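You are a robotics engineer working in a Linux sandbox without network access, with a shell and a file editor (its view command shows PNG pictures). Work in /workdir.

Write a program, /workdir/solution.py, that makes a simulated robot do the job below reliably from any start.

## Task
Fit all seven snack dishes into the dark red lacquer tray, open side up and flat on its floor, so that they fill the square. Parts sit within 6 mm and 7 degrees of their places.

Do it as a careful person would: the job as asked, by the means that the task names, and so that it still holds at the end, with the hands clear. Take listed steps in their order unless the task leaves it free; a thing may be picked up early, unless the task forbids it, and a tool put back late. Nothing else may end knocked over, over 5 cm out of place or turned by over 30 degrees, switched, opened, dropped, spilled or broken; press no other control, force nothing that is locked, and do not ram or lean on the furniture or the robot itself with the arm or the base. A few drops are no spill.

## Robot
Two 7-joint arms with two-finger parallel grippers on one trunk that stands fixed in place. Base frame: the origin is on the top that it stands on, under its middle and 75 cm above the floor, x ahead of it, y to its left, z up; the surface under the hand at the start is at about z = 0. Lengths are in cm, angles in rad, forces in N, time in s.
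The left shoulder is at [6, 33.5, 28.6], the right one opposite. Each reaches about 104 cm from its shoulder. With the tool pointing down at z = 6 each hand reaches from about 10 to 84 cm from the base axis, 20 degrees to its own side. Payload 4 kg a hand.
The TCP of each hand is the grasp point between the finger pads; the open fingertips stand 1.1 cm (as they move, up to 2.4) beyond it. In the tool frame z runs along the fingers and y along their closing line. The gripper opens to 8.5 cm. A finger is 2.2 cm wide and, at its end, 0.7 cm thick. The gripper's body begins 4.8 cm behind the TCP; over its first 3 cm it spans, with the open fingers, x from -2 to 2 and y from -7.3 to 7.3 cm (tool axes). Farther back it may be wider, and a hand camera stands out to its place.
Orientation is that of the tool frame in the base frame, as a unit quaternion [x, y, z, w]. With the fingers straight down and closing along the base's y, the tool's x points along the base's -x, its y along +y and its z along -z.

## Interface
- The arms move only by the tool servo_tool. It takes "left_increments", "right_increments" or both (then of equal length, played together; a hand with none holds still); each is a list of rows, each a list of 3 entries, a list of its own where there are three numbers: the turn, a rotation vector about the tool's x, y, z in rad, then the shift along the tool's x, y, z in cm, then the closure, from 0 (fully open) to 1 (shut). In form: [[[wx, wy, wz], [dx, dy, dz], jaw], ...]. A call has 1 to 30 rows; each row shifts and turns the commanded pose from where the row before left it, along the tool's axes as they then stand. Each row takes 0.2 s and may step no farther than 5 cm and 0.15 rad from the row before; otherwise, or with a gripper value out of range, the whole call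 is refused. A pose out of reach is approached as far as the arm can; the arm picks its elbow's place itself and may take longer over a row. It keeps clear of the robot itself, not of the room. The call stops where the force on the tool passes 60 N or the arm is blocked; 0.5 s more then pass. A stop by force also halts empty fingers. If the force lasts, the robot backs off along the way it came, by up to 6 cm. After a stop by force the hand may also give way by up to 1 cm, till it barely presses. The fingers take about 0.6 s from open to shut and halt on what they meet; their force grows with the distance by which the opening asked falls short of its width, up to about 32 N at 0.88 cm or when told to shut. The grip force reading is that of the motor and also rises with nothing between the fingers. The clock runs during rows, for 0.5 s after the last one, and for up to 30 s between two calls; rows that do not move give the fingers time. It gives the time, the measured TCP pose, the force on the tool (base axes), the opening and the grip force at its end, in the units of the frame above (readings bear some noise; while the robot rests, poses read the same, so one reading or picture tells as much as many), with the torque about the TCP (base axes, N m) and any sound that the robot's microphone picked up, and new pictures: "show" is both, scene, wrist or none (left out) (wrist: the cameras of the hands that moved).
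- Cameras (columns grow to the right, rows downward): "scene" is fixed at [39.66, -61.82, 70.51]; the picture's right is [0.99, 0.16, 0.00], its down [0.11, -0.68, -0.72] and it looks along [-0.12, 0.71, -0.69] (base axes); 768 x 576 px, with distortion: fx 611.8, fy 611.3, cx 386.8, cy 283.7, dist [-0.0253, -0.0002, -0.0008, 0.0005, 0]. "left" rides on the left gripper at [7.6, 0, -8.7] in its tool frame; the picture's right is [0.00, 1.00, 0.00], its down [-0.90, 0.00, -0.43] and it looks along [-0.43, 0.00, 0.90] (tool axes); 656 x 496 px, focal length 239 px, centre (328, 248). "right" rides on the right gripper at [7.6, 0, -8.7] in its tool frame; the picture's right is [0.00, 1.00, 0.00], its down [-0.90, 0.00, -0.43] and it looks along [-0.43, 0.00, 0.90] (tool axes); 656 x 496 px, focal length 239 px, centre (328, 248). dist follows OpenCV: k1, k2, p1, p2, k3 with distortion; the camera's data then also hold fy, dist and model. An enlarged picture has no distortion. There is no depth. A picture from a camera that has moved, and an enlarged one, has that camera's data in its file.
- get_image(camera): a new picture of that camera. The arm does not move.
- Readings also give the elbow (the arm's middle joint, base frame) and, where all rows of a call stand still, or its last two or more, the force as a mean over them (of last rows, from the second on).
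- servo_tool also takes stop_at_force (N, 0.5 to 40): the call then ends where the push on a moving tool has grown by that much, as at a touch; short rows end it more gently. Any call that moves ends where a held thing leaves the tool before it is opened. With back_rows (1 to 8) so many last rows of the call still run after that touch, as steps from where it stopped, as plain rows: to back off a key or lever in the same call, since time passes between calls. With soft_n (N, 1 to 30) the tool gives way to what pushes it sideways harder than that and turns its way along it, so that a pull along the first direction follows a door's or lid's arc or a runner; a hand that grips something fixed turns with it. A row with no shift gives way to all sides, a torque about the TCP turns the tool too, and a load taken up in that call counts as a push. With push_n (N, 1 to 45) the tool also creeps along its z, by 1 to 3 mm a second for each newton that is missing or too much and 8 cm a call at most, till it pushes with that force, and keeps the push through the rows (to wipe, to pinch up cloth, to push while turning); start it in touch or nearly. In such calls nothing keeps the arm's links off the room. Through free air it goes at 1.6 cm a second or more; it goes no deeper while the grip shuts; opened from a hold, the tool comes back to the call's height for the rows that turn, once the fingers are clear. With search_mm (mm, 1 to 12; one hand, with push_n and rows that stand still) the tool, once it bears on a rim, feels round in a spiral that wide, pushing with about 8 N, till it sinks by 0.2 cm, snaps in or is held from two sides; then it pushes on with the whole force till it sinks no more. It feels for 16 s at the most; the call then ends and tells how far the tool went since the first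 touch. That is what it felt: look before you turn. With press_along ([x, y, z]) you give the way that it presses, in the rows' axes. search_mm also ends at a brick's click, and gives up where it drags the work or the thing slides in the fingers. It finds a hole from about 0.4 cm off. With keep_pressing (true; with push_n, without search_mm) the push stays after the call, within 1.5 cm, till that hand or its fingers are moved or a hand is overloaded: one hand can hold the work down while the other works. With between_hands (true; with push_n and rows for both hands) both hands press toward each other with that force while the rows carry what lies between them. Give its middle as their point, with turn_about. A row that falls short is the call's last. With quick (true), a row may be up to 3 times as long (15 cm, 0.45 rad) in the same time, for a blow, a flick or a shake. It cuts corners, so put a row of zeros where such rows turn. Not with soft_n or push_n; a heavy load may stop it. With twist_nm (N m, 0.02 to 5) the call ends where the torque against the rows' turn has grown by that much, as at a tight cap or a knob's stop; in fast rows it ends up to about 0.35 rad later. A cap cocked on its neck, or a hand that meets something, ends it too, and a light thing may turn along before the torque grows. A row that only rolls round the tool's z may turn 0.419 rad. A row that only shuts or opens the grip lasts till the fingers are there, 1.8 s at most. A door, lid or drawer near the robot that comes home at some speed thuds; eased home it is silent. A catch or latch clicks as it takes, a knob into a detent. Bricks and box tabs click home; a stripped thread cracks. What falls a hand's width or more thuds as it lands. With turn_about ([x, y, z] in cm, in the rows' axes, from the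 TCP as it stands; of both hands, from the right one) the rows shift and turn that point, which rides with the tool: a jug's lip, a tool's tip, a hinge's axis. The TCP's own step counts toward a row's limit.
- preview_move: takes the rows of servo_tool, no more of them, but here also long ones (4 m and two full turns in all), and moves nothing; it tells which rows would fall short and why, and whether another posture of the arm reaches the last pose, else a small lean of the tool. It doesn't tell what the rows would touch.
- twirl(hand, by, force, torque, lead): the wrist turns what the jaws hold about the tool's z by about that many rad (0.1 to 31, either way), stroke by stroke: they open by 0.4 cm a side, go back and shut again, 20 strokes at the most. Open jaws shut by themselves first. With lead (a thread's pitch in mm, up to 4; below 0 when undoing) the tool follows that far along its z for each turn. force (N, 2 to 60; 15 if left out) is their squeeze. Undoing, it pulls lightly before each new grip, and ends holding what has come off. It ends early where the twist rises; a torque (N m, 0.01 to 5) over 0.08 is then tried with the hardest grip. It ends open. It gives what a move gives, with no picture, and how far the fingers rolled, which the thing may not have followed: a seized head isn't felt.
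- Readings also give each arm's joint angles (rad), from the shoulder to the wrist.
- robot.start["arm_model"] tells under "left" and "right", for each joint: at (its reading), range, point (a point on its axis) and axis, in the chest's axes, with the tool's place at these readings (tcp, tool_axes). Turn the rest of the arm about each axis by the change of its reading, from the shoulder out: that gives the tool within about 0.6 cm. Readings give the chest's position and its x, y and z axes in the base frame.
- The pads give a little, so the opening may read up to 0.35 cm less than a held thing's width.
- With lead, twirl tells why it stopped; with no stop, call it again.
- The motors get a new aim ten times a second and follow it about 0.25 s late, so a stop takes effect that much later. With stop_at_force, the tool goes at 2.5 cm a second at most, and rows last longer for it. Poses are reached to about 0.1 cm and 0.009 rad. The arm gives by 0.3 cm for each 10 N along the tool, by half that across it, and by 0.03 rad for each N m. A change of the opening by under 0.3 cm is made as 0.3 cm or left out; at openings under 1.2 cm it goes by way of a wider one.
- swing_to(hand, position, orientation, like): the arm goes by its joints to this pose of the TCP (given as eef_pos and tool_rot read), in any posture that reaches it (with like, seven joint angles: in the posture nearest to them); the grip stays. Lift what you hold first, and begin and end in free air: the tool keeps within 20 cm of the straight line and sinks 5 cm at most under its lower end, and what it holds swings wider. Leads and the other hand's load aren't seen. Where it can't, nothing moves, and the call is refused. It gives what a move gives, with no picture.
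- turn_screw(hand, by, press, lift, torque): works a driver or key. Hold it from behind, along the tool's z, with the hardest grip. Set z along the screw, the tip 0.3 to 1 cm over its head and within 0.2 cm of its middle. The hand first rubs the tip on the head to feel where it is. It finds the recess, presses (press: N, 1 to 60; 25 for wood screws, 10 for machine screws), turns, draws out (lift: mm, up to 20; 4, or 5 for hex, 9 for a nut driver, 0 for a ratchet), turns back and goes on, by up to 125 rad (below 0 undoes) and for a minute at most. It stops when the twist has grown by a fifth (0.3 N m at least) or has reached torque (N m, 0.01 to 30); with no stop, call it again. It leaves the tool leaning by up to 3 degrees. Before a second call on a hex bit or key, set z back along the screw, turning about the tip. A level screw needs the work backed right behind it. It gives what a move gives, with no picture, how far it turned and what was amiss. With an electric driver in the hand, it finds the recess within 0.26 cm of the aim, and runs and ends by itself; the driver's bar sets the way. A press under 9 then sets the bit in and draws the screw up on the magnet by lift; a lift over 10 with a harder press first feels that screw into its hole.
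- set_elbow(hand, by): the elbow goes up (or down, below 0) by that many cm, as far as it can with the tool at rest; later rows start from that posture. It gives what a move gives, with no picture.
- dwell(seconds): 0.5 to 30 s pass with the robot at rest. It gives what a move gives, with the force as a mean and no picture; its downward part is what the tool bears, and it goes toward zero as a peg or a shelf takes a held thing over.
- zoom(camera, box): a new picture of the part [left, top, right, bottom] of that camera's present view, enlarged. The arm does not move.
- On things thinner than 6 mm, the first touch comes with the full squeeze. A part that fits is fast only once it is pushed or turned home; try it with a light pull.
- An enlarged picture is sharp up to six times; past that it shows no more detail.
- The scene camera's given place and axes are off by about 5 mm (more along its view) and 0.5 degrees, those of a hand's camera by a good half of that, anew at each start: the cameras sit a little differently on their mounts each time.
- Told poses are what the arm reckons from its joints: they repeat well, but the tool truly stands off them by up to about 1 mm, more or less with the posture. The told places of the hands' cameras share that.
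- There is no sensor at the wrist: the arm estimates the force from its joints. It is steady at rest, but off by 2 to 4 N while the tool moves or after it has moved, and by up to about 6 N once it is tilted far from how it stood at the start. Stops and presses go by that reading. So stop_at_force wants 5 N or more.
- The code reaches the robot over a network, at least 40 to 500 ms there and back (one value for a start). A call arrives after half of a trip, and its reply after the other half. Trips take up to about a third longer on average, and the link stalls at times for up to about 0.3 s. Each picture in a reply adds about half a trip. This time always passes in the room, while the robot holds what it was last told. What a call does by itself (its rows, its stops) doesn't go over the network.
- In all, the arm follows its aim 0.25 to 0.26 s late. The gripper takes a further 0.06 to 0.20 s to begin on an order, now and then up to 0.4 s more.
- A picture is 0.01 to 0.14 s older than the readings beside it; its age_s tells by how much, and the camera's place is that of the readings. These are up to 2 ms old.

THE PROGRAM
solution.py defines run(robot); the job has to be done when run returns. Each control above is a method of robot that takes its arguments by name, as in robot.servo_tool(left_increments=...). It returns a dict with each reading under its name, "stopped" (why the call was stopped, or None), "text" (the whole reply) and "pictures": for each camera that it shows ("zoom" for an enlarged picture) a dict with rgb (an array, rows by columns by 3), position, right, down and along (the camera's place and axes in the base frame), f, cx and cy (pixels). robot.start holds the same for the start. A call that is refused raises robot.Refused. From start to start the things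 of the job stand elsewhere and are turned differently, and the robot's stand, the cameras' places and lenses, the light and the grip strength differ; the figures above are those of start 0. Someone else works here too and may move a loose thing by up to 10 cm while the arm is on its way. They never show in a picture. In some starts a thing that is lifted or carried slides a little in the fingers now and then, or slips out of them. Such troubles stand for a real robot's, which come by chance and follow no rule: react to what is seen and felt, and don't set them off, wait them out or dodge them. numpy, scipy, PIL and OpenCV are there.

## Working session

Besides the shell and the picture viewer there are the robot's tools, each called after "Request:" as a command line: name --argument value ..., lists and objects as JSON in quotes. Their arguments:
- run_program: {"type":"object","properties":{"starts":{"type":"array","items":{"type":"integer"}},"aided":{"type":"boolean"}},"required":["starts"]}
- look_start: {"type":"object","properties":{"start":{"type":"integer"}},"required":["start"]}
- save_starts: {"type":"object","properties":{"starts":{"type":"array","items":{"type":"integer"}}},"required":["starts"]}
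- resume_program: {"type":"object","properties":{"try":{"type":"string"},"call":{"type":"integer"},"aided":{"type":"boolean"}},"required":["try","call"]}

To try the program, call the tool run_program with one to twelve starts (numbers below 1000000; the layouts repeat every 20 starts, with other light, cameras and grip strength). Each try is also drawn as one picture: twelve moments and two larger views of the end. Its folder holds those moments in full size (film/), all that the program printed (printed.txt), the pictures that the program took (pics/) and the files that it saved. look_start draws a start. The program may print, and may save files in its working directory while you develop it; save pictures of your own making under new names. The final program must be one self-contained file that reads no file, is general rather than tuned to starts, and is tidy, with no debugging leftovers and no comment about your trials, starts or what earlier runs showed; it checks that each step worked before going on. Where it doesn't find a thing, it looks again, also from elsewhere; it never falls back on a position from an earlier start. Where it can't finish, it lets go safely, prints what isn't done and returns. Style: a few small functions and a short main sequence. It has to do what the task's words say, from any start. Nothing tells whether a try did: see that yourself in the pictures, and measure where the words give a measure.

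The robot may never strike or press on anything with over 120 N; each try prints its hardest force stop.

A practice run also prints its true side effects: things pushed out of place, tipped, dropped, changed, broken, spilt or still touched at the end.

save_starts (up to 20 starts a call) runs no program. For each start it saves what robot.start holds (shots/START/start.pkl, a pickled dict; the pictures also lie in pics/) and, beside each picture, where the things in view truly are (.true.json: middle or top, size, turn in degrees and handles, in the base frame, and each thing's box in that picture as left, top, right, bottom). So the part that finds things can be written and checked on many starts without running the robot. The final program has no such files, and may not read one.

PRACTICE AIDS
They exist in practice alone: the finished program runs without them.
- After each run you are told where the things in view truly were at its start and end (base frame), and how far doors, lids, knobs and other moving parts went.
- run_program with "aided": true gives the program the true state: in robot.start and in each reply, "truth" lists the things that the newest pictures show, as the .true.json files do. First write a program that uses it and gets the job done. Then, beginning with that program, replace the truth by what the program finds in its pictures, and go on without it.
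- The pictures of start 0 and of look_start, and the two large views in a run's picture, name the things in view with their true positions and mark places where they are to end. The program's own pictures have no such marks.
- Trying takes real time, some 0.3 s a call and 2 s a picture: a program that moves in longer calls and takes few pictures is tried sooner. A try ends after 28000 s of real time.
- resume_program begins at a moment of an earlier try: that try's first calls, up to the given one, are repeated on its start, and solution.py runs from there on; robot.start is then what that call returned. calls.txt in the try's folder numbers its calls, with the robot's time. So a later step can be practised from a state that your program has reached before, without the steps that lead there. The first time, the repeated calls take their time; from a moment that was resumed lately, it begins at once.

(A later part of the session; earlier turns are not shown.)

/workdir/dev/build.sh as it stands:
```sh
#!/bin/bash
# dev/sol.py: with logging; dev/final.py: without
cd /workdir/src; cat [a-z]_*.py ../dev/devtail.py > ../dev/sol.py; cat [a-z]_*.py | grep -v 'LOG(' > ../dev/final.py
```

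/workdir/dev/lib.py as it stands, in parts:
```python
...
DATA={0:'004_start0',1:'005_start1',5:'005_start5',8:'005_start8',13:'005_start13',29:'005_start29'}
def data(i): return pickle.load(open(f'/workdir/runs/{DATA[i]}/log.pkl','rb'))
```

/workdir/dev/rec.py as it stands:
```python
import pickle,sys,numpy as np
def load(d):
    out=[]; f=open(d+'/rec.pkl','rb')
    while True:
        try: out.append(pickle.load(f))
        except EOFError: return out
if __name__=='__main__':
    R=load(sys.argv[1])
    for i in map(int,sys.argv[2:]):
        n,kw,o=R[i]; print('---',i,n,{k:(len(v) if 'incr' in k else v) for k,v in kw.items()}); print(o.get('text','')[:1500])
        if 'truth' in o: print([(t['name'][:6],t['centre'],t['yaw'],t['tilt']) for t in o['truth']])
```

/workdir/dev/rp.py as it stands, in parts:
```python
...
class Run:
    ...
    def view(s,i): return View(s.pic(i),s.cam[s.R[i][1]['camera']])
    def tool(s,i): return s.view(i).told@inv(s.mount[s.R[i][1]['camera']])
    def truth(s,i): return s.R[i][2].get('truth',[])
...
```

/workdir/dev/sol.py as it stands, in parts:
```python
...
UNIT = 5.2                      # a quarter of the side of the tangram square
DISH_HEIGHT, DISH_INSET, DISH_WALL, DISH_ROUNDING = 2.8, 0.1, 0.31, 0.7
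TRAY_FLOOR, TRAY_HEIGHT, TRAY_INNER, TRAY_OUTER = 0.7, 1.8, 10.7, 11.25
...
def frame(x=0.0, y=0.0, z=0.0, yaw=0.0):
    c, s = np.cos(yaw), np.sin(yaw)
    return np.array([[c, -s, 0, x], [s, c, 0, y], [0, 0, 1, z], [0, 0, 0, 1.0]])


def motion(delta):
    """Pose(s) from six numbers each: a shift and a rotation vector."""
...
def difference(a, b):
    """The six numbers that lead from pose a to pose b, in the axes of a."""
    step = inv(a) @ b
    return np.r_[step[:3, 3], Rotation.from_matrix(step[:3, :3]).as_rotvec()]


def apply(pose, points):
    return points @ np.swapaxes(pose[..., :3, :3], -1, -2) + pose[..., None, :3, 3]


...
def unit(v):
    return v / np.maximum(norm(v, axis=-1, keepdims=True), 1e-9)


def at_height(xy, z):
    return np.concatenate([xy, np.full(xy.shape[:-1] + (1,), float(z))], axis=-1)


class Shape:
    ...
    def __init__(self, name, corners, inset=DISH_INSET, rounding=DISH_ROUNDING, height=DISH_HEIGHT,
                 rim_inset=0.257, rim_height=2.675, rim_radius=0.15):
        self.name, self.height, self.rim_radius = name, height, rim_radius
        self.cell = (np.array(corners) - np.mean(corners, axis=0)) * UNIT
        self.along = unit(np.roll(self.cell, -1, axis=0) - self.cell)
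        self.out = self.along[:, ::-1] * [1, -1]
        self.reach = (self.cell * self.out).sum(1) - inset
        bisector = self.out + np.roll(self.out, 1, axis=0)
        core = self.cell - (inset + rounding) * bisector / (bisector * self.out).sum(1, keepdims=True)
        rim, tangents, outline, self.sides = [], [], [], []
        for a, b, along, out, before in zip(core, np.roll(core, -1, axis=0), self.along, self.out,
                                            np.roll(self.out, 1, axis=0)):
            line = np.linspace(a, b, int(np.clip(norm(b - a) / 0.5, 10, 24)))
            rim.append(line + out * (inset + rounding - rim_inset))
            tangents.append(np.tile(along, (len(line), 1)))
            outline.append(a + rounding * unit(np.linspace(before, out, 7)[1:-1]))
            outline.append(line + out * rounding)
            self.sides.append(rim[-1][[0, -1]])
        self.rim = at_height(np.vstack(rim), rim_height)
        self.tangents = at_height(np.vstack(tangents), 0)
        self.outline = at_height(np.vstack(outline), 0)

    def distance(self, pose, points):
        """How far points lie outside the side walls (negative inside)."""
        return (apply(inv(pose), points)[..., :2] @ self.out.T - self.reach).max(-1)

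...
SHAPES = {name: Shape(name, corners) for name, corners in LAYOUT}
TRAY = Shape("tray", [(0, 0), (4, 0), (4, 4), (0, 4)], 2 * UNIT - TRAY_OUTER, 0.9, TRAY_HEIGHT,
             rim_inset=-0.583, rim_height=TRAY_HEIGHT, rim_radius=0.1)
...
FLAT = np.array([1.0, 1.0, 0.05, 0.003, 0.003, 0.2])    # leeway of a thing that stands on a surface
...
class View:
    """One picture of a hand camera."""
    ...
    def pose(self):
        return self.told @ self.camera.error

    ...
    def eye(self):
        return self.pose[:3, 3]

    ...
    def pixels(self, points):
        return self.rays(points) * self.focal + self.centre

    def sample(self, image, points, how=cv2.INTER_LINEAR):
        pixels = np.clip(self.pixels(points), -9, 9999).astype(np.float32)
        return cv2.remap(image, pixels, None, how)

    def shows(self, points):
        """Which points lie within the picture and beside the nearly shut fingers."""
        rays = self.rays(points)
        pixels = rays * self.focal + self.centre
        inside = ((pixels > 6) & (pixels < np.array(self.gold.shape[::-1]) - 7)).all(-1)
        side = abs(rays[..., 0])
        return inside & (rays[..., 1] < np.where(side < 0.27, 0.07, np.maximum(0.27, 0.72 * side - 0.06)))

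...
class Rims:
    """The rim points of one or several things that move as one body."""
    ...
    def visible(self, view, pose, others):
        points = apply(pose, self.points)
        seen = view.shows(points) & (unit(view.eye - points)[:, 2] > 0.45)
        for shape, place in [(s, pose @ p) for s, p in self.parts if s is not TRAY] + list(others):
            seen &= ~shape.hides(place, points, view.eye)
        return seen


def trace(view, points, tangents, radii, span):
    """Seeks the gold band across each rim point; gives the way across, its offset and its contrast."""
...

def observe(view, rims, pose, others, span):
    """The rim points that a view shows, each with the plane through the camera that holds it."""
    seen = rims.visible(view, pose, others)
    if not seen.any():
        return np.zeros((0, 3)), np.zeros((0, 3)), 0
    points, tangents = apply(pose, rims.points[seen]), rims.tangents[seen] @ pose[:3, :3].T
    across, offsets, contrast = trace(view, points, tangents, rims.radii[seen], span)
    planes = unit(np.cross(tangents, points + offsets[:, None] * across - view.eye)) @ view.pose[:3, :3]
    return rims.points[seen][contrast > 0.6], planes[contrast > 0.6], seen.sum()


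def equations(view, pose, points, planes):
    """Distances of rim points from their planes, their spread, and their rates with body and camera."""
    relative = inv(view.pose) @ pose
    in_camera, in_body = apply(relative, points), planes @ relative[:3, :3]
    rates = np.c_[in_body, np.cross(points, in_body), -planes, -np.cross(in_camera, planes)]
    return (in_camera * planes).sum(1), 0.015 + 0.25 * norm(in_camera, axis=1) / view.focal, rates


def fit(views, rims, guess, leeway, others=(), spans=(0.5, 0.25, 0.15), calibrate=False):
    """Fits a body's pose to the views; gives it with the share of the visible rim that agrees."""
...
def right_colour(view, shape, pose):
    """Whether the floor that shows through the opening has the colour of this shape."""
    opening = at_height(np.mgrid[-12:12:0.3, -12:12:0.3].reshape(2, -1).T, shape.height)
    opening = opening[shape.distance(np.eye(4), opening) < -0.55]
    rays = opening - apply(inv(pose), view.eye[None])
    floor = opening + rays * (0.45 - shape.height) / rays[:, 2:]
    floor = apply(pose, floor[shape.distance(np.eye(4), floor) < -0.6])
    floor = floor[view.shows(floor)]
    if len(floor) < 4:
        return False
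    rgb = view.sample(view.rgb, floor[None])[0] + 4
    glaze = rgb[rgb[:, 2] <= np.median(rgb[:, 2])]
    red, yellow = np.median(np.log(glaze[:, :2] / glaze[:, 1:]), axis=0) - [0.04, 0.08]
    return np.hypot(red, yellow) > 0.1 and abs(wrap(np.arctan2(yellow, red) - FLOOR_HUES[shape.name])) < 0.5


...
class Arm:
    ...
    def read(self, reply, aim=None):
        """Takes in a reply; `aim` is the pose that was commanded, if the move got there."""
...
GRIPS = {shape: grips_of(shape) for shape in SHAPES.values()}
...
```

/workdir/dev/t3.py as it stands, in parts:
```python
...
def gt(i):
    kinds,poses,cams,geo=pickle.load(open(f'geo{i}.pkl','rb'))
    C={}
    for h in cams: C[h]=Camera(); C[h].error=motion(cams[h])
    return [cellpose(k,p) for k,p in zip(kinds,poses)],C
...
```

View /workdir/dev/m1.png

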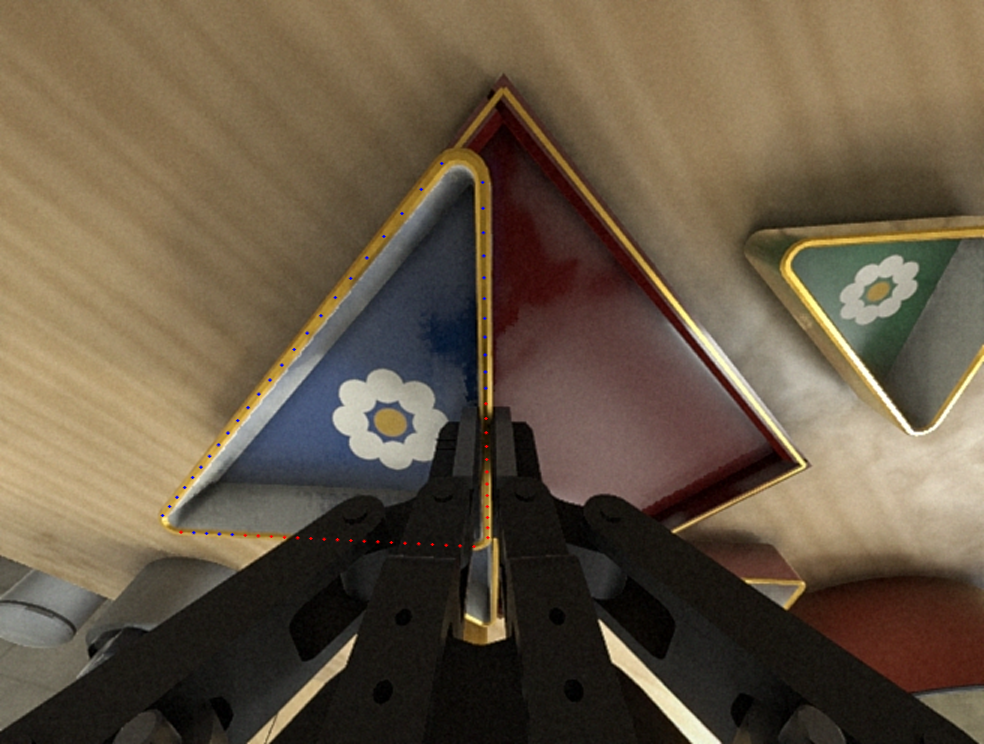

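```bash
cd /workdir/dev; cat > u2.py <<'E'
from rp import *
r=Run('007_start1')
ims=[cv2.imread(r.file[i]) for i in (48,79,105,147,173,202,227,232,178)]
cv2.imwrite('m.png',np.vstack([np.hstack(ims[k:k+3]) for k in (0,3,6)]))
for i in (36,40,48,73,79,93,97,105,135,147,163,173,188,194,202,217,227): print(i,[(t['name'][:6],t['centre'],t['tilt']) for t in r.truth(i) if t['centre'][2]>3.5])
E
python3 u2.py
```

```text
36 [('large ', [34.4, 19.7, 5.8], 3)]
40 [('large ', [31.6, 2.1, 6.2], 3)]
48 [('large ', [31.5, 2.0, 5.5], 4)]
73 [('medium', [50.7, -9.5, 5.9], 3)]
79 [('medium', [39.5, -11.2, 5.6], 2)]
93 [('small ', [59.3, -22.5, 5.9], 3), ('hot po', [64.1, -66.0, 13.3], 0)]
97 [('small ', [34.6, -3.5, 6.2], 3)]
105 [('small ', [34.5, -3.4, 5.5], 4)]
135 [('large ', [48.7, 31.3, 5.8], 3)]
147 [('large ', [26.3, -3.4, 5.7], 2)]
163 [('square', [44.1, -22.6, 5.9], 3)]
173 [('square', [31.8, -8.8, 5.6], 2)]
188 [('small ', [22.5, -23.6, 6.0], 3)]
194 [('small ', [26.2, -11.6, 5.8], 3)]
202 [('small ', [26.4, -11.6, 5.5], 4)]
217 [('slante', [58.2, 13.3, 5.9], 3)]
227 [('slante', [39.7, -0.8, 5.6], 3)]
```

View /workdir/dev/m.png

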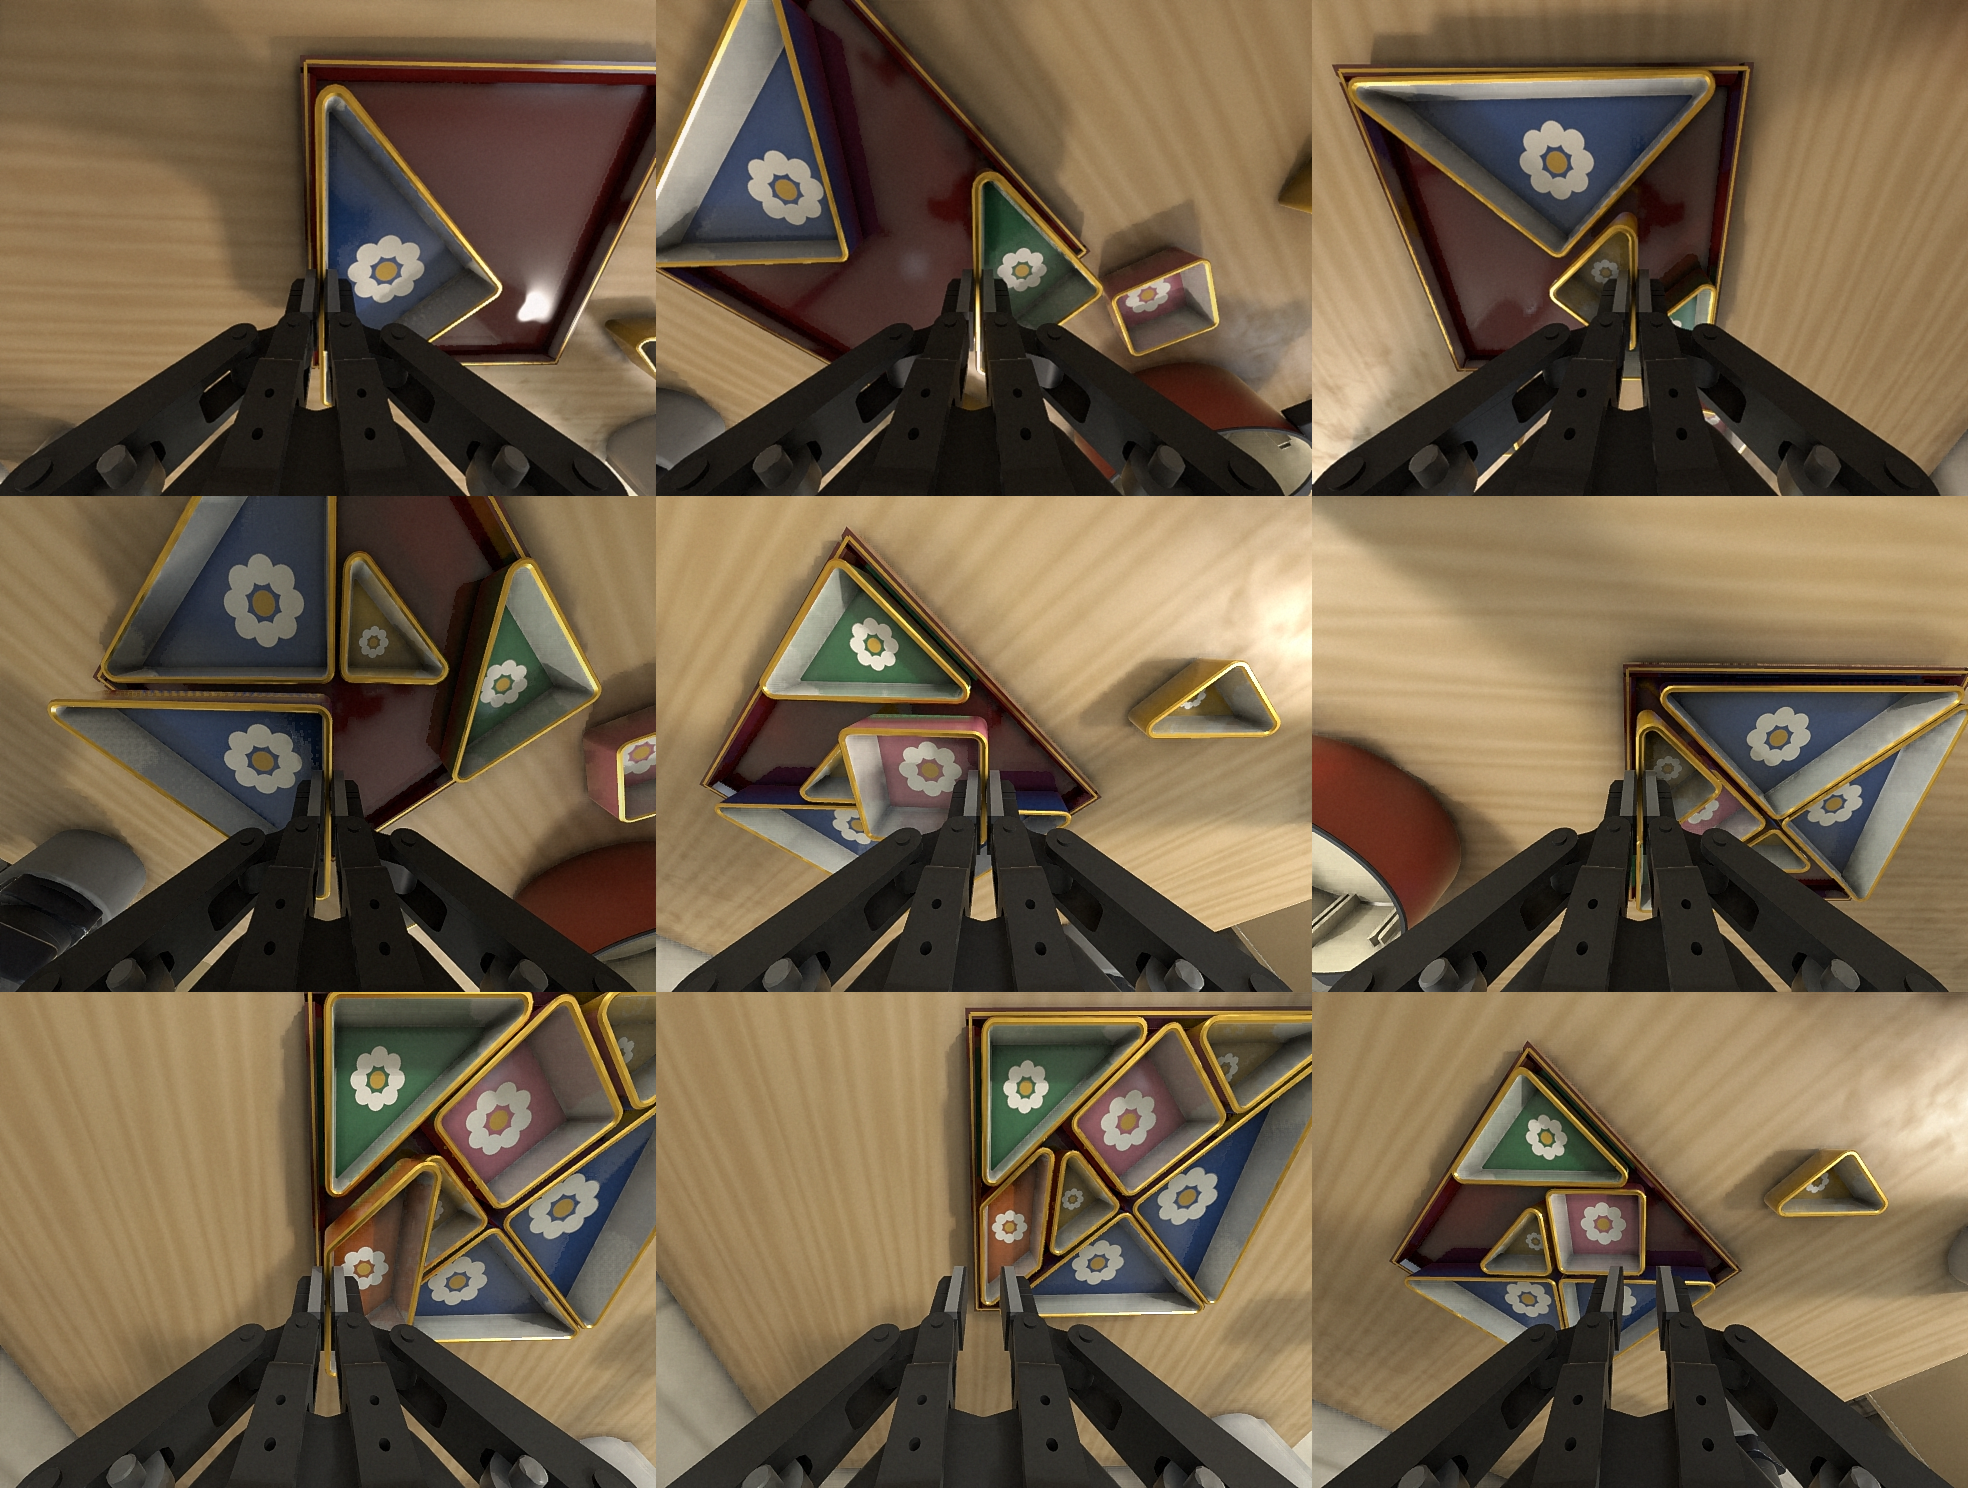

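```bash
cd /workdir/dev; cat > u3.py <<'E'
from t3 import *
import sol
sol.LOG=lambda *a:None
# orthorectified mean of the floor, per shape, at several heights
res=.04; g=np.arange(-3.2,3.2,res); X,Y=np.meshgrid(g,g)
acc={}
for i in DATA:
    G,C=gt(i); d=data(i)
    for e in d['log']:
        if e['name'] not in('hover','low','cal'): continue
        v=View(e['pic'],C[e['hand']])
        for sh,p in G:
            if sh is TRAY: continue
            c=apply(p,np.array([[0,0,.45]]))
            if norm(v.eye-c[0])>26 or unit(v.eye-c[0])[2]<.9 or not v.shows(c)[0]: continue
            p,s=fit([v],Rims([(sh,np.eye(4))]),p,FLAT)
            if s<.9: continue
            for z in (.25,.35,.45,.55):
                P=apply(p,np.stack([X,Y,X*0+z],-1).reshape(-1,3)).reshape(len(g),len(g),3)
                im=v.sample(v.rgb,P); acc.setdefault((sh.name,z),[]).append(im/im.mean()*100)
rows=[]
for z in (.25,.35,.45,.55):
    row=[]
    for n in SHAPES:
        A=np.array(acc[n,z]); m=np.median(A,0); row.append(m); w=A.min(-1)
        print(n,z,len(A),w[:,55:105,55:105].std(0).mean().round(2))
    rows.append(np.hstack(row))
im=np.clip(np.vstack(rows),0,255).astype(np.uint8)[:,:,::-1]; im=cv2.resize(im,None,fx=2,fy=2)
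for k in range(5):
    for r in range(4): cv2.drawMarker(im,(k*320+160,r*320+160),(0,0,255),0,10,1)
cv2.imwrite('m.png',im); pickle.dump(acc,open('flowers.pkl','wb'))
E
python3 u3.py
```

```text
large 0.25 9 13.36
medium 0.25 10 23.7
small 0.25 18 20.73
square 0.25 7 15.36
slanted 0.25 8 26.04
large 0.35 9 12.64
medium 0.35 10 21.61
small 0.35 18 18.66
square 0.35 7 14.5
slanted 0.35 8 25.48
large 0.45 9 13.09
medium 0.45 10 21.52
small 0.45 18 17.52
square 0.45 7 14.68
slanted 0.45 8 26.08
large 0.55 9 14.4
medium 0.55 10 23.6
small 0.55 18 17.81
square 0.55 7 15.78
slanted 0.55 8 27.38
```

View /workdir/dev/m.png

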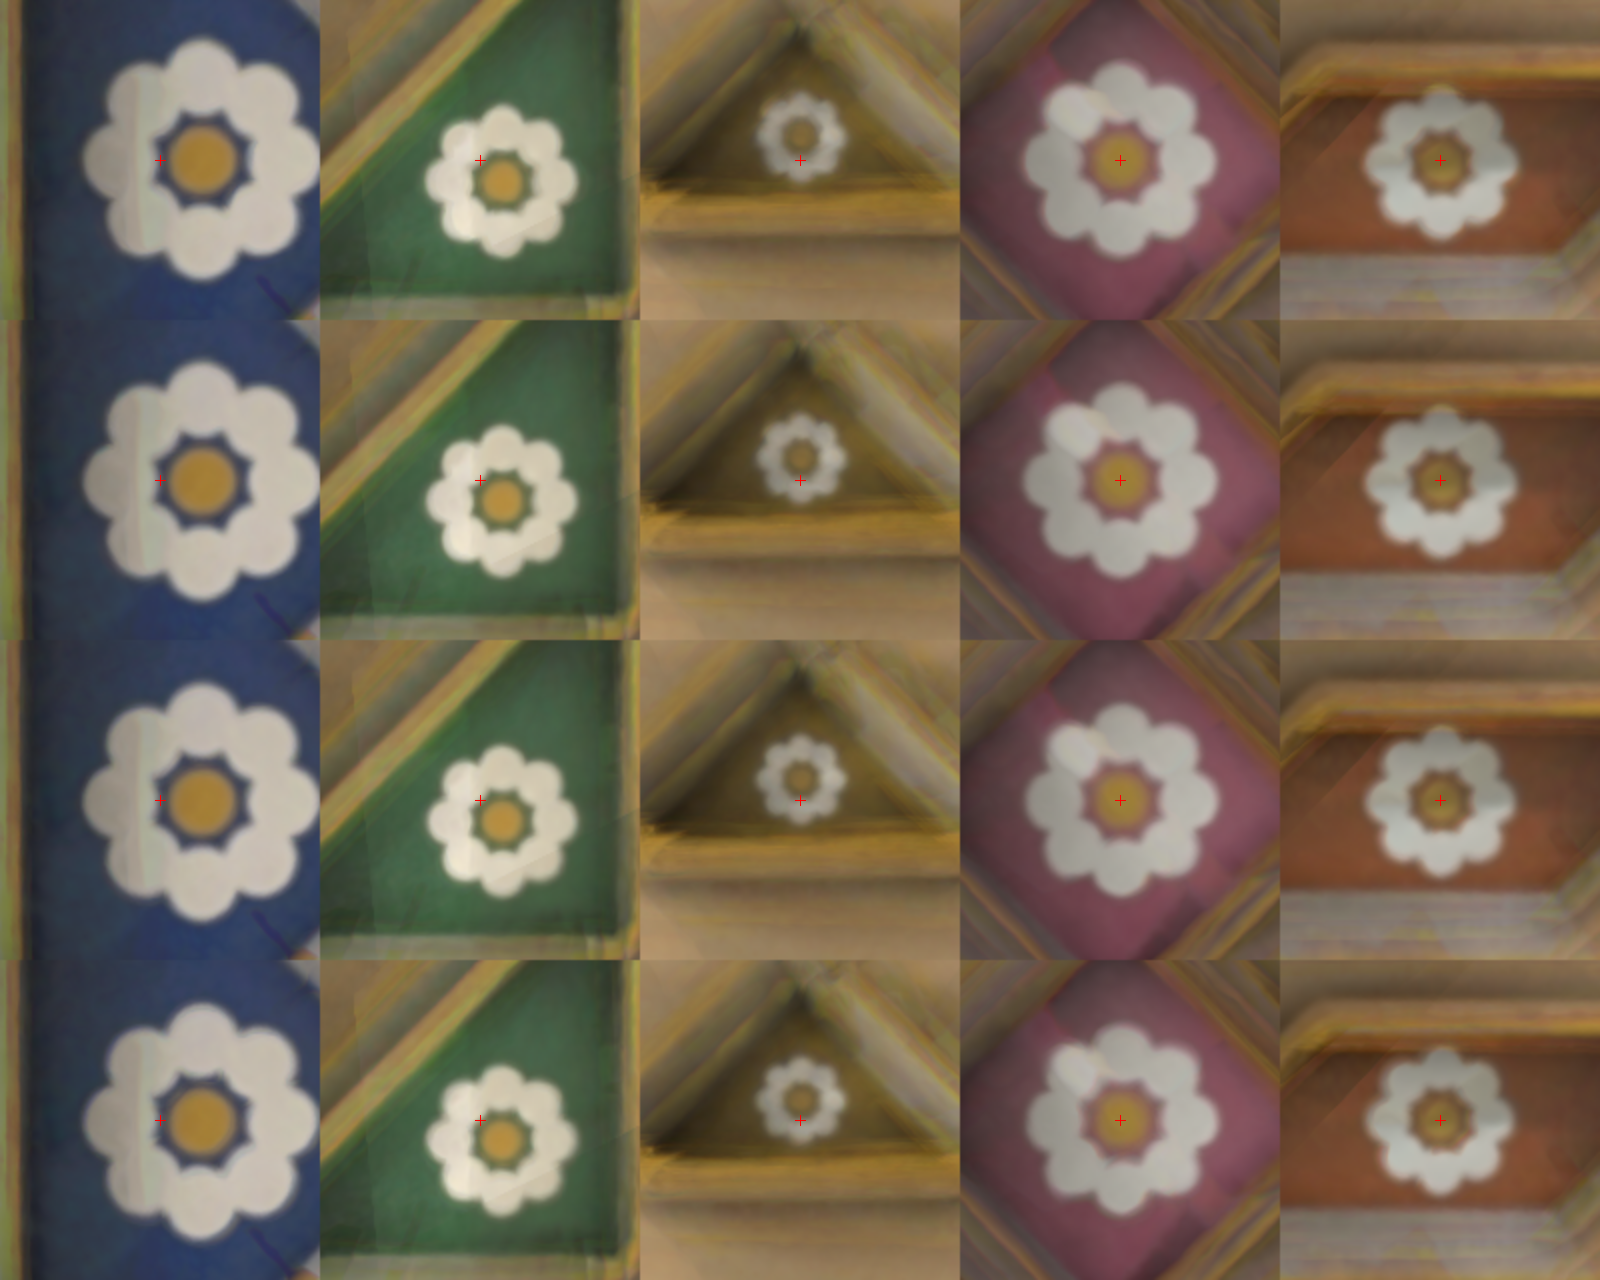

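```bash
cd /workdir/src; python3 - <<'E'
p='a_head.py'; s=open(p).read()
s=s.replace("DISH_HEIGHT, DISH_INSET, DISH_WALL, DISH_ROUNDING = 2.8, 0.1, 0.31, 0.7","DISH_HEIGHT, DISH_FLOOR, DISH_INSET, DISH_WALL, DISH_ROUNDING = 2.8, 0.4, 0.1, 0.31, 0.7")
open(p,'w').write(s)
p='b_geom.py'; s=open(p).read()
s=s.replace('''        self.outline = at_height(np.vstack(outline), 0)
''','''        self.outline = at_height(np.vstack(outline), 0)
        *incentre, _ = np.linalg.lstsq(at_height(self.out, 1), self.reach, rcond=None)[0]
        lengths = norm(np.roll(self.cell, -1, axis=0) - self.cell, axis=1)
        self.flower, self.flower_radius = np.r_[incentre, DISH_FLOOR], 0.68 * (lengths @ self.reach / lengths.sum() - 0.71)
''')
open(p,'w').write(s)
p='c_see.py'; s=open(p).read()
a=s.index("def observe("); b=s.index("def equations(")
s=s[:a]+'''def find_flower(view, shape, pose, span):
    """Where the middle of the flower on a dish's floor is seen, or None."""
    step, pixel = 0.025, view.pixels(apply(pose, shape.flower[None]))[0]
    if shape is TRAY or pixel.min() < 0 or (pixel > view.gold.shape[::-1]).any():
        return None
    inner, play = round(0.6 * shape.flower_radius / step), round(span / step)
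    grid = np.moveaxis(np.mgrid[-inner - play:inner + play + 1, -inner - play:inner + play + 1], 0, -1) * step
    points = apply(pose, at_height(grid, 0) + shape.flower)
    rgb = view.sample(view.rgb, points) + 4
    petals = np.clip(norm(grid[play:-play, play:-play], axis=-1) / shape.flower_radius, 0.32, 0.46)
    match = cv2.matchTemplate(rgb.min(-1) / rgb.max(-1), petals.astype(np.float32), cv2.TM_CCOEFF_NORMED)
    row, column = np.unravel_index(match.argmax(), match.shape)
    return points[inner + row, inner + column] if match.max() > 0.7 else None


def observe(view, rims, pose, others, span):
    """The rim points and flowers that a view shows, each with a plane through the camera that holds it."""
    seen = rims.visible(view, pose, others)
    if not seen.any():
        return np.zeros((0, 3)), np.zeros((0, 3)), 0
    points, tangents = apply(pose, rims.points[seen]), rims.tangents[seen] @ pose[:3, :3].T
    across, offsets, contrast = trace(view, points, tangents, rims.radii[seen], span)
    planes = np.cross(tangents, points + offsets[:, None] * across - view.eye)[contrast > 0.6]
    points = rims.points[seen][contrast > 0.6]
    for shape, place in rims.parts:
        flower = find_flower(view, shape, pose @ place, span)
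        if flower is not None:
            points = np.vstack([points, apply(place, np.tile(shape.flower, (8, 1)))])
            planes = np.vstack([planes, np.tile(np.cross(np.eye(3)[:2], flower - view.eye), (4, 1))])
    return points, unit(planes) @ view.pose[:3, :3], len(points) + (contrast <= 0.6).sum()


'''+s[b:]
s=s.replace("(0.45 - shape.height)","(DISH_FLOOR - shape.height)")
open(p,'w').write(s)
E
cd ../dev; ./build.sh; cat > u4.py <<'E'
from rp import *
print([(s.name,s.flower.round(2),round(s.flower_radius,2)) for s in SHAPES.values()])
for run,cases in (('007_start0',[('large',99,(86,89,97))]),('007_start1',[('large',0,(36,40,48)),('medium',0,(73,79)),('small',5,(93,97,105)),('large',55,(135,147)),('square',57,(163,173)),('small',0,(188,194,202)),('slanted',52,(217,227))])):
  r=Run(run)
  for n,gi,I in cases:
    sh=SHAPES[n]; g=GRIPS[sh][0][gi]
    for i in I:
        v=r.view(i); T=r.tool(i); tr=[(t['centre'],t['tilt']) for t in r.truth(i) if 3.5<t['centre'][2]<9]
        p,s=fit([v],Rims([(sh,inv(g))]),T,np.array([0.5,0.1,0.4,.1,.1,.02]),spans=(.6,.4,.25,.15)); P=p@inv(g)
        print(n,i,round(s,2),find_flower(v,sh,P,.15) is not None,difference(T,p).round(3),np.degrees(np.arccos(P[2,2])).round(1),tr[0][1],'z',round(P[2,3]+1.4,2),tr[0][0][2])
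E
python3 u4.py; python3 -c "
import sol; sol.LOG=lambda *a:None
exec(open('t3.py').read())"
```

```text
[('large', array([0.84, 0.  , 0.4 ]), np.float64(2.38)), ('medium', array([0.42, 0.42, 0.4 ]), np.float64(1.52)), ('small', array([ 0.  , -0.42,  0.4 ]), np.float64(0.91)), ('square', array([-0. ,  0. ,  0.4]), np.float64(1.95)), ('slanted', array([0. , 0. , 0.4]), np.float64(1.52))]
large 86 1.0 False [-0.192 -0.001  0.065 -0.062  0.006 -0.005] 3.8 4 z 5.69 5.8
large 89 0.98 True [-0.253  0.027  0.141 -0.045  0.035 -0.004] 2.3 5 z 6.11 6.2
large 97 0.96 True [-0.212  0.002  0.169 -0.054  0.016 -0.005] 3.9 5 z 5.32 5.5
large 36 1.0 False [0.032 0.006 0.093 0.044 0.    0.005] 2.6 3 z 5.81 5.8
large 40 0.95 False [ 0.218 -0.025  0.007  0.055 -0.052  0.01 ] 3.8 3 z 6.24 6.2
large 48 1.0 False [ 0.101 -0.032  0.044  0.046 -0.012  0.008] 2.5 4 z 5.45 5.5
medium 73 0.97 True [ 0.066  0.032 -0.025  0.053  0.022  0.005] 3.2 3 z 5.92 5.9
medium 79 1.0 True [ 0.176 -0.036  0.03   0.038 -0.013  0.003] 0.8 2 z 5.54 5.6
small 93 0.96 True [-0.01  -0.015  0.122 -0.037 -0.006 -0.   ] 2.4 3 z 5.82 5.9
small 97 1.0 True [ 0.169  0.01  -0.03  -0.034 -0.021 -0.01 ] 2.2 3 z 6.23 6.2
small 105 0.96 True [ 0.117  0.029 -0.001 -0.029 -0.009 -0.014] 2.7 4 z 5.53 5.5
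large 135 1.0 False [-0.07   0.005  0.031 -0.059  0.006  0.004] 3.4 3 z 5.74 5.8
large 147 1.0 False [-0.062  0.021  0.027 -0.068  0.001  0.003] 2.1 2 z 5.6 5.7
square 163 1.0 True [-0.052 -0.003  0.131 -0.051 -0.007  0.003] 3.0 3 z 5.73 5.9
square 173 1.0 True [-0.053  0.033  0.122 -0.051 -0.001  0.004] 1.3 2 z 5.47 5.6
small 188 1.0 True [-0.214  0.044  0.21   0.036  0.01   0.01 ] 2.0 3 z 5.86 6.0
small 194 0.95 True [-0.018  0.015  0.516  0.044 -0.025  0.007] 3.1 3 z 5.78 5.8
small 202 0.91 True [-0.006  0.015  0.468  0.045 -0.014  0.007] 2.2 4 z 5.55 5.5
slanted 217 1.0 True [-0.215  0.027  0.158  0.034  0.004  0.008] 2.0 3 z 5.81 5.9
slanted 227 1.0 True [-0.156  0.035  0.067  0.049 -0.004  0.004] 2.2 3 z 5.63 5.6
0 time/view 0.69 n 34 err [0.09 0.29 0.66]
  worst true [('0', 'small', 'cal', '0.64'), ('0.61', 'small', 'survey', '0.63'), ('0.81', 'slanted', 'survey', '0.7'), ('0.83', 'small', 'survey', '0.86'), ('0.87', 'square', 'cal', '0.77'), ('0.9', 'square', 'cal', '0.79')]
  best false [('0.82', 'large', 'cal', '[40.0, 15.0]'), ('0.8', 'large', 'survey', '[41.0, 15.0]'), ('0.79', 'small', 'low', '[57.0, -14.0]'), ('0.78', 'medium', 'survey', '[47.0, -8.0]'), ('0.78', 'medium', 'survey', '[47.0, -8.0]')]
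1 time/view 0.61 n 36 err [0.07 0.22 0.55]
  worst true [('0.83', 'small', 'survey', '0.99'), ('0.85', 'small', 'survey', '0.75'), ('0.88', 'medium', 'cal', '0.72'), ('0.88', 'small', 'cal', '0.74'), ('0.9', 'square', 'cal', '0.71'), ('0.94', 'medium', 'survey', '0.63')]
  best false [('0.81', 'medium', 'low', '[55.0, -0.0]'), ('0.8', 'medium', 'hover', '[55.0, -1.0]'), ('0.79', 'small', 'low', '[22.0, -24.0]'), ('0.79', 'medium', 'low', '[54.0, -1.0]'), ('0.78', 'square', 'low', '[39.0, -11.0]')]
5 time/view 0.7 n 38 err [0.06 0.14 0.26]
  worst true [('0', 'small', 'cal', '0.6'), ('0', 'small', 'survey', '0.79'), ('0.85', 'slanted', 'survey', '0.8'), ('0.95', 'slanted', 'cal', '0.65'), ('0.96', 'square', 'hover', '0.81'), ('0.98', 'medium', 'hover', '0.94')]
  best false [('0.79', 'small', 'low', '[12.0, -9.0]'), ('0.78', 'medium', 'hover', '[56.0, -3.0]'), ('0.75', 'square', 'survey', '[39.0, -11.0]'), ('0.75', 'square', 'survey', '[39.0, -11.0]'), ('0.74', 'medium', 'survey', '[57.0, -2.0]')]
8 time/view 0.64 n 43 err [0.07 0.17 0.28]
  worst true [('0', 'slanted', 'survey', '0.7'), ('0.68', 'small', 'low', '0.64'), ('0.71', 'small', 'hover', '0.77'), ('0.77', 'square', 'cal', '0.76'), ('0.82', 'small', 'cal', '0.68'), ('0.83', 'medium', 'survey', '0.81')]
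  best false [('0.76', 'square', 'hover', '[38.0, -8.0]'), ('0.76', 'square', 'hover', '[38.0, -8.0]'), ('0.76', 'square', 'hover', '[38.0, -8.0]'), ('0.76', 'square', 'hover', '[38.0, -8.0]'), ('0.76', 'small', 'low', '[47.0, -19.0]')]
13 time/view 0.6 n 29 err [0.05 0.19 0.46]
  worst true [('0.88', 'small', 'cal', '0.66'), ('0.91', 'tray', 'survey', '0.83'), ('0.94', 'large', 'cal', '0.74'), ('0.94', 'small', 'cal', '0.62'), ('0.95', 'small', 'hover', '0.94'), ('0.97', 'small', 'cal', '0.66')]
  best false [('0.83', 'large', 'survey', '[45.0, 38.0]'), ('0.83', 'large', 'survey', '[45.0, 38.0]'), ('0.82', 'medium', 'cal', '[61.0, 6.0]'), ('0.82', 'medium', 'cal', '[61.0, 6.0]'), ('0.82', 'large', 'cal', '[23.0, 28.0]')]
29 time/view 0.61 n 31 err [0.08 0.25 0.39]
  worst true [('0', 'medium', 'survey', '0.55'), ('0', 'slanted', 'survey', '0.64'), ('0.65', 'square', 'hover', '0.75'), ('0.88', 'small', 'cal', '0.67'), ('0.93', 'slanted', 'survey', '0.79'), ('0.97', 'medium', 'hover', '0.8')]
  best false [('0.82', 'large', 'survey', '[23.0, 25.0]'), ('0.82', 'large', 'survey', '[23.0, 25.0]'), ('0.81', 'large', 'cal', '[23.0, 24.0]'), ('0.81', 'large', 'cal', '[23.0, 24.0]'), ('0.8', 'large', 'low', '[50.0, 28.0]')]
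```

```bash
cd /workdir/src; python3 - <<'E'
p='c_see.py'; s=open(p).read()
s=s.replace('''    rgb = view.sample(view.rgb, points) + 4
    petals = np.clip(norm(grid[play:-play, play:-play], axis=-1) / shape.flower_radius, 0.32, 0.46)
    match = cv2.matchTemplate(rgb.min(-1) / rgb.max(-1), petals.astype(np.float32), cv2.TM_CCOEFF_NORMED)
''','''    heart = -np.clip(norm(grid[play:-play, play:-play], axis=-1) / shape.flower_radius, 0.22, 0.38)
    match = cv2.matchTemplate(view.sample(view.gold, points), heart.astype(np.float32), cv2.TM_CCOEFF_NORMED)
''').replace("round(0.6 * shape.flower_radius / step)","round(0.5 * shape.flower_radius / step)")
open(p,'w').write(s)
E
cd ../dev; ./build.sh; python3 u4.py; cat > u5.py <<'E'
from rp import *
import sys
r=Run('007_start1'); cmd={}
def P(o,h):
    p=frame(*o[h+'_eef_pos']); p[:3,:3]=Rotation.from_quat(o[h+'_tool_rot']).as_matrix(); return p
last={h:P(r.R[0][2],h) for h in('left','right')}; cmd=dict(last)
for i,(n,kw,o) in enumerate(r.R):
    if n=='swing_to':
        h=kw['hand']; c=frame(*kw['position']); c[:3,:3]=Rotation.from_quat(kw['orientation']).as_matrix(); cmd[h]=c; last[h]=P(o,h)
        if 30<i<180: print(i,'swing',(last[h]-c)[:3,3].round(2))
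    if n=='servo_tool':
        h=[k for k in kw if 'incr' in k][0][:-11]; M=np.eye(4)
        for w,d,j in kw[h+'_increments']: M=M@motion(np.r_[d,w])
        cmd[h]=cmd[h]@M; m=P(o,h)
        if 30<i<85 or 160<i<180: print(i,len(kw[h+'_increments']),'step',(cmd[h]-cmd[h]@inv(M))[:3,3].round(2),'persist',(m-cmd[h])[:3,3].round(2),difference(cmd[h],m)[3:].round(3),'reset',(m-last[h]@M)[:3,3].round(2),bool(o['stopped']))
        last[h]=m
        if o['stopped']: cmd[h]=m
E
python3 u5.py
```

```text
[('large', array([0.84, 0.  , 0.4 ]), np.float64(2.38)), ('medium', array([0.42, 0.42, 0.4 ]), np.float64(1.52)), ('small', array([ 0.  , -0.42,  0.4 ]), np.float64(0.91)), ('square', array([-0. ,  0. ,  0.4]), np.float64(1.95)), ('slanted', array([0. , 0. , 0.4]), np.float64(1.52))]
large 86 1.0 True [-0.187  0.002  0.126 -0.057  0.006 -0.005] 3.5 4 z 5.65 5.8
large 89 0.98 True [-0.174  0.002  0.144 -0.058  0.003 -0.005] 4.3 5 z 6.05 6.2
large 97 0.96 True [-0.189 -0.003  0.142 -0.06   0.008 -0.006] 4.5 5 z 5.32 5.5
large 36 1.0 True [ 0.037  0.02   0.051  0.05  -0.004  0.005] 3.0 3 z 5.83 5.8
large 40 1.0 True [ 0.102 -0.027  0.06   0.043 -0.014  0.007] 1.7 3 z 6.22 6.2
large 48 1.0 True [ 0.093 -0.032  0.032  0.046 -0.009  0.008] 2.7 4 z 5.46 5.5
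medium 73 0.97 True [ 0.067  0.03  -0.107  0.062  0.041  0.008] 4.1 3 z 5.99 5.9
medium 79 1.0 True [ 0.176 -0.036  0.03   0.038 -0.013  0.003] 0.8 2 z 5.54 5.6
small 93 0.96 True [-0.016 -0.019  0.16  -0.031 -0.015 -0.   ] 2.2 3 z 5.79 5.9
small 97 1.0 True [ 0.162  0.017 -0.012 -0.032 -0.026 -0.012] 2.4 3 z 6.21 6.2
small 105 1.0 True [ 0.139  0.017 -0.042 -0.04  -0.017 -0.014] 2.8 4 z 5.56 5.5
large 135 1.0 True [-0.072  0.003  0.04  -0.059  0.008  0.005] 3.4 3 z 5.73 5.8
large 147 1.0 True [-0.1    0.003  0.149 -0.056  0.003  0.007] 1.7 2 z 5.53 5.7
square 163 1.0 True [-0.054 -0.007  0.13  -0.051 -0.01   0.003] 3.0 3 z 5.74 5.9
square 173 1.0 True [-0.065  0.032  0.151 -0.047 -0.006  0.005] 1.3 2 z 5.46 5.6
small 188 1.0 True [-0.203  0.046  0.164  0.043  0.019  0.011] 2.6 3 z 5.89 6.0
small 194 0.95 True [-0.016  0.017  0.509  0.045 -0.024  0.007] 3.2 3 z 5.79 5.8
small 202 0.91 True [-0.006  0.015  0.468  0.045 -0.014  0.007] 2.2 4 z 5.55 5.5
slanted 217 1.0 True [-0.2    0.029  0.098  0.045  0.006  0.009] 2.7 3 z 5.85 5.9
slanted 227 1.0 True [-0.156  0.035  0.067  0.049 -0.004  0.004] 2.2 3 z 5.63 5.6
32 2 step [-0.02 -0.01 -0.45] persist [0.04 0.   0.03] [-0.001  0.001 -0.004] reset [ 0.01 -0.01  0.03] False
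33 6 step [-0.01  0.01 -1.61] persist [ 0.02  0.03 -0.04] [-0.002  0.001  0.004] reset [-0.02  0.02 -0.07] False
34 1 step [0. 0. 0.] persist [0.01 0.07 0.04] [-0.008  0.001  0.002] reset [-0.01  0.04  0.08] False
35 5 step [-0.    0.02  4.7 ] persist [ 0.02 -0.    0.03] [0.    0.001 0.002] reset [ 0.01 -0.03 -0.01] False
37 15 step [-4.71 -4.86  0.21] persist [ 0.02 -0.04  0.08] [-0.002 -0.001 -0.003] reset [ 0.   -0.04  0.04] False
38 swing [ 0.01 -0.01  0.02]
39 10 step [ 1.86 -3.43  0.08] persist [0.   0.02 0.03] [-0.002 -0.    -0.004] reset [-0.01  0.03  0.  ] False
41 2 step [-0.11 -0.04 -0.81] persist [ 0.04 -0.    0.03] [ 0.003  0.    -0.003] reset [ 0.03 -0.02 -0.01] False
43 2 step [-0.08 -0.01  0.01] persist [ 0.01 -0.03  0.  ] [ 0.004 -0.002 -0.002] reset [-0.03 -0.03 -0.02] False
45 2 step [-0.04  0.   -0.01] persist [-0.01  0.03  0.05] [-0.002 -0.    -0.   ] reset [-0.02  0.06  0.04] False
47 2 step [-0.02 -0.03 -0.01] persist [-0.02  0.02  0.03] [0.002 0.001 0.002] reset [-0.01 -0.01 -0.02] False
49 2 step [ 0.    0.02 -0.  ] persist [-0.01 -0.01  0.03] [ 0.003 -0.003  0.005] reset [ 0.02 -0.03  0.  ] False
50 13 step [ 0.01  0.01 -3.45] persist [0.02 0.07 0.21] [ 0.    -0.006 -0.002] reset [0.04 0.07 0.17] False
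51 1 step [0. 0. 0.] persist [-0.02  0.07  0.19] [-0.002 -0.01  -0.004] reset [-0.04  0.   -0.02] False
52 6 step [-0.05 -0.    6.5 ] persist [-0.06  0.01 -0.  ] [ 0.002 -0.002 -0.003] reset [-0.11 -0.08 -0.19] False
54 7 step [23.4  -4.12 -0.62] persist [-0.04 -0.05  0.02] [ 0.003 -0.003 -0.002] reset [ 0.01 -0.14  0.09] False
56 4 step [-0.19  0.14 -4.54] persist [-0.07  0.02  0.02] [ 0.004 -0.     0.002] reset [-0.02  0.05  0.  ] False
58 1 step [0. 0. 0.] persist [-0.08  0.02  0.  ] [0.004 0.002 0.002] reset [-0.01  0.   -0.02] False
59 4 step [-0.    0.02  5.  ] persist [-0.   -0.01 -0.01] [0.004 0.002 0.002] reset [ 0.09 -0.01 -0.01] False
61 15 step [ 2.77 -1.74 12.22] persist [-0.06 -0.01 -0.08] [0.002 0.005 0.002] reset [-0.04  0.05 -0.07] False
62 2 step [ 0.19 -0.14  0.85] persist [-0.06  0.03 -0.03] [ 0.001  0.003 -0.   ] reset [-0.    0.04  0.05] False
64 15 step [ -5.68  -6.35 -11.94] persist [-0.05 -0.06 -0.08] [0.005 0.001 0.003] reset [ 0.04 -0.11 -0.04] False
65 3 step [-0.78 -0.8  -1.58] persist [-0.03 -0.   -0.14] [ 0.002 -0.001  0.002] reset [ 0.02  0.04 -0.06] False
67 4 step [ 0.01 -0.12 -4.46] persist [-0.   -0.01 -0.1 ] [ 0.002 -0.001 -0.003] reset [ 0.03 -0.02  0.04] False
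69 2 step [-0.06  0.02 -0.44] persist [-0.01  0.   -0.14] [ 0.    -0.001 -0.001] reset [-0.01  0.02 -0.04] False
70 5 step [-0.01 -0.   -1.58] persist [-0.04  0.04 -0.15] [-0.001 -0.001 -0.002] reset [-0.03  0.03 -0.01] False
71 1 step [0. 0. 0.] persist [-0.03  0.03 -0.1 ] [-0.005 -0.001 -0.002] reset [ 0.01 -0.01  0.05] False
72 5 step [-0.01 -0.01  4.7 ] persist [ 0.    0.04 -0.15] [-0.001 -0.001 -0.002] reset [ 0.03 -0.01 -0.05] False
74 8 step [-13.86  -2.48   0.32] persist [ 0.02  0.03 -0.18] [ 0.003 -0.003 -0.001] reset [ 0.01  0.02 -0.05] False
76 2 step [-0.08 -0.18 -0.78] persist [-0.05 -0.01 -0.11] [ 0.002  0.002 -0.001] reset [-0.07 -0.04  0.06] False
78 2 step [ 0.04 -0.03 -0.03] persist [ 0.05  0.06 -0.13] [0.004 0.001 0.   ] reset [ 0.1   0.07 -0.01] False
80 13 step [-0.03 -0.09 -3.47] persist [ 0.03  0.1  -0.07] [ 0.004 -0.006  0.002] reset [-0.01  0.02  0.05] True
81 1 step [ 0. -0. -0.] persist [-0.01  0.    0.  ] [0. 0. 0.] reset [-0.01  0.    0.  ] False
82 6 step [ 0.  -0.   6.5] persist [0.02 0.02 0.  ] [ 0.  0. -0.] reset [0.03 0.02 0.  ] False
84 10 step [ 21.47 -15.44  -0.77] persist [-0.01 -0.05  0.01] [-0.002  0.    -0.001] reset [-0.03 -0.07  0.01] False
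85 swing [-0.02  0.05  0.04]
95 swing [ 0.01 -0.01  0.06]
112 swing [ 0.02 -0.05  0.03]
113 swing [-0.06  0.01 -0.04]
116 swing [-0.04 -0.02  0.07]
120 swing [ 0.02 -0.04 -0.03]
123 swing [-0.02 -0.    0.  ]
126 swing [ 0.04 -0.    0.05]
138 swing [-0.02  0.06  0.02]
154 swing [ 0.02 -0.01 -0.01]
161 1 step [0. 0. 0.] persist [ 0.02 -0.    0.09] [ 0.005  0.    -0.003] reset [ 0.03 -0.02  0.1 ] False
162 5 step [ 0.01 -0.    4.7 ] persist [-0.01  0.02 -0.04] [-0.001  0.001 -0.003] reset [-0.    0.02 -0.13] False
164 9 step [-11.49  10.49   0.33] persist [-0.04  0.08 -0.04] [0.003 0.002 0.001] reset [-0.    0.09 -0.01] False
166 2 step [-0.   -0.11 -0.65] persist [-0.02  0.01 -0.01] [-0.003  0.003  0.002] reset [ 0.02 -0.07  0.03] False
168 2 step [-0.02  0.05 -0.06] persist [ 0.01  0.06 -0.06] [ 0.004  0.002 -0.004] reset [ 0.03  0.05 -0.05] False
170 2 step [-0.   -0.04 -0.05] persist [0.02 0.09 0.  ] [ 0.001  0.001 -0.005] reset [0.   0.03 0.07] False
172 2 step [-0.01 -0.03 -0.02] persist [0.02 0.12 0.02] [ 0.001  0.001 -0.007] reset [0.01 0.03 0.02] False
174 2 step [-0.01 -0.03 -0.03] persist [0.02 0.05 0.01] [-0.     0.003  0.001] reset [-0.   -0.07 -0.01] False
175 13 step [ 0.    0.04 -3.45] persist [-0.04  0.05  0.06] [0.003 0.007 0.006] reset [-0.07  0.    0.05] False
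176 1 step [0. 0. 0.] persist [-0.04  0.05 -0.05] [-0.003  0.003 -0.004] reset [ 0.   -0.   -0.11] False
177 6 step [ 0.01 -0.02  6.5 ] persist [-0.04  0.05  0.03] [-0.003  0.003 -0.004] reset [-0.01 -0.03  0.08] False
179 13 step [ -8.26 -10.79  -0.8 ] persist [-0.09  0.04 -0.04] [-0.002 -0.004 -0.002] reset [-0.1   0.03 -0.12] False
```

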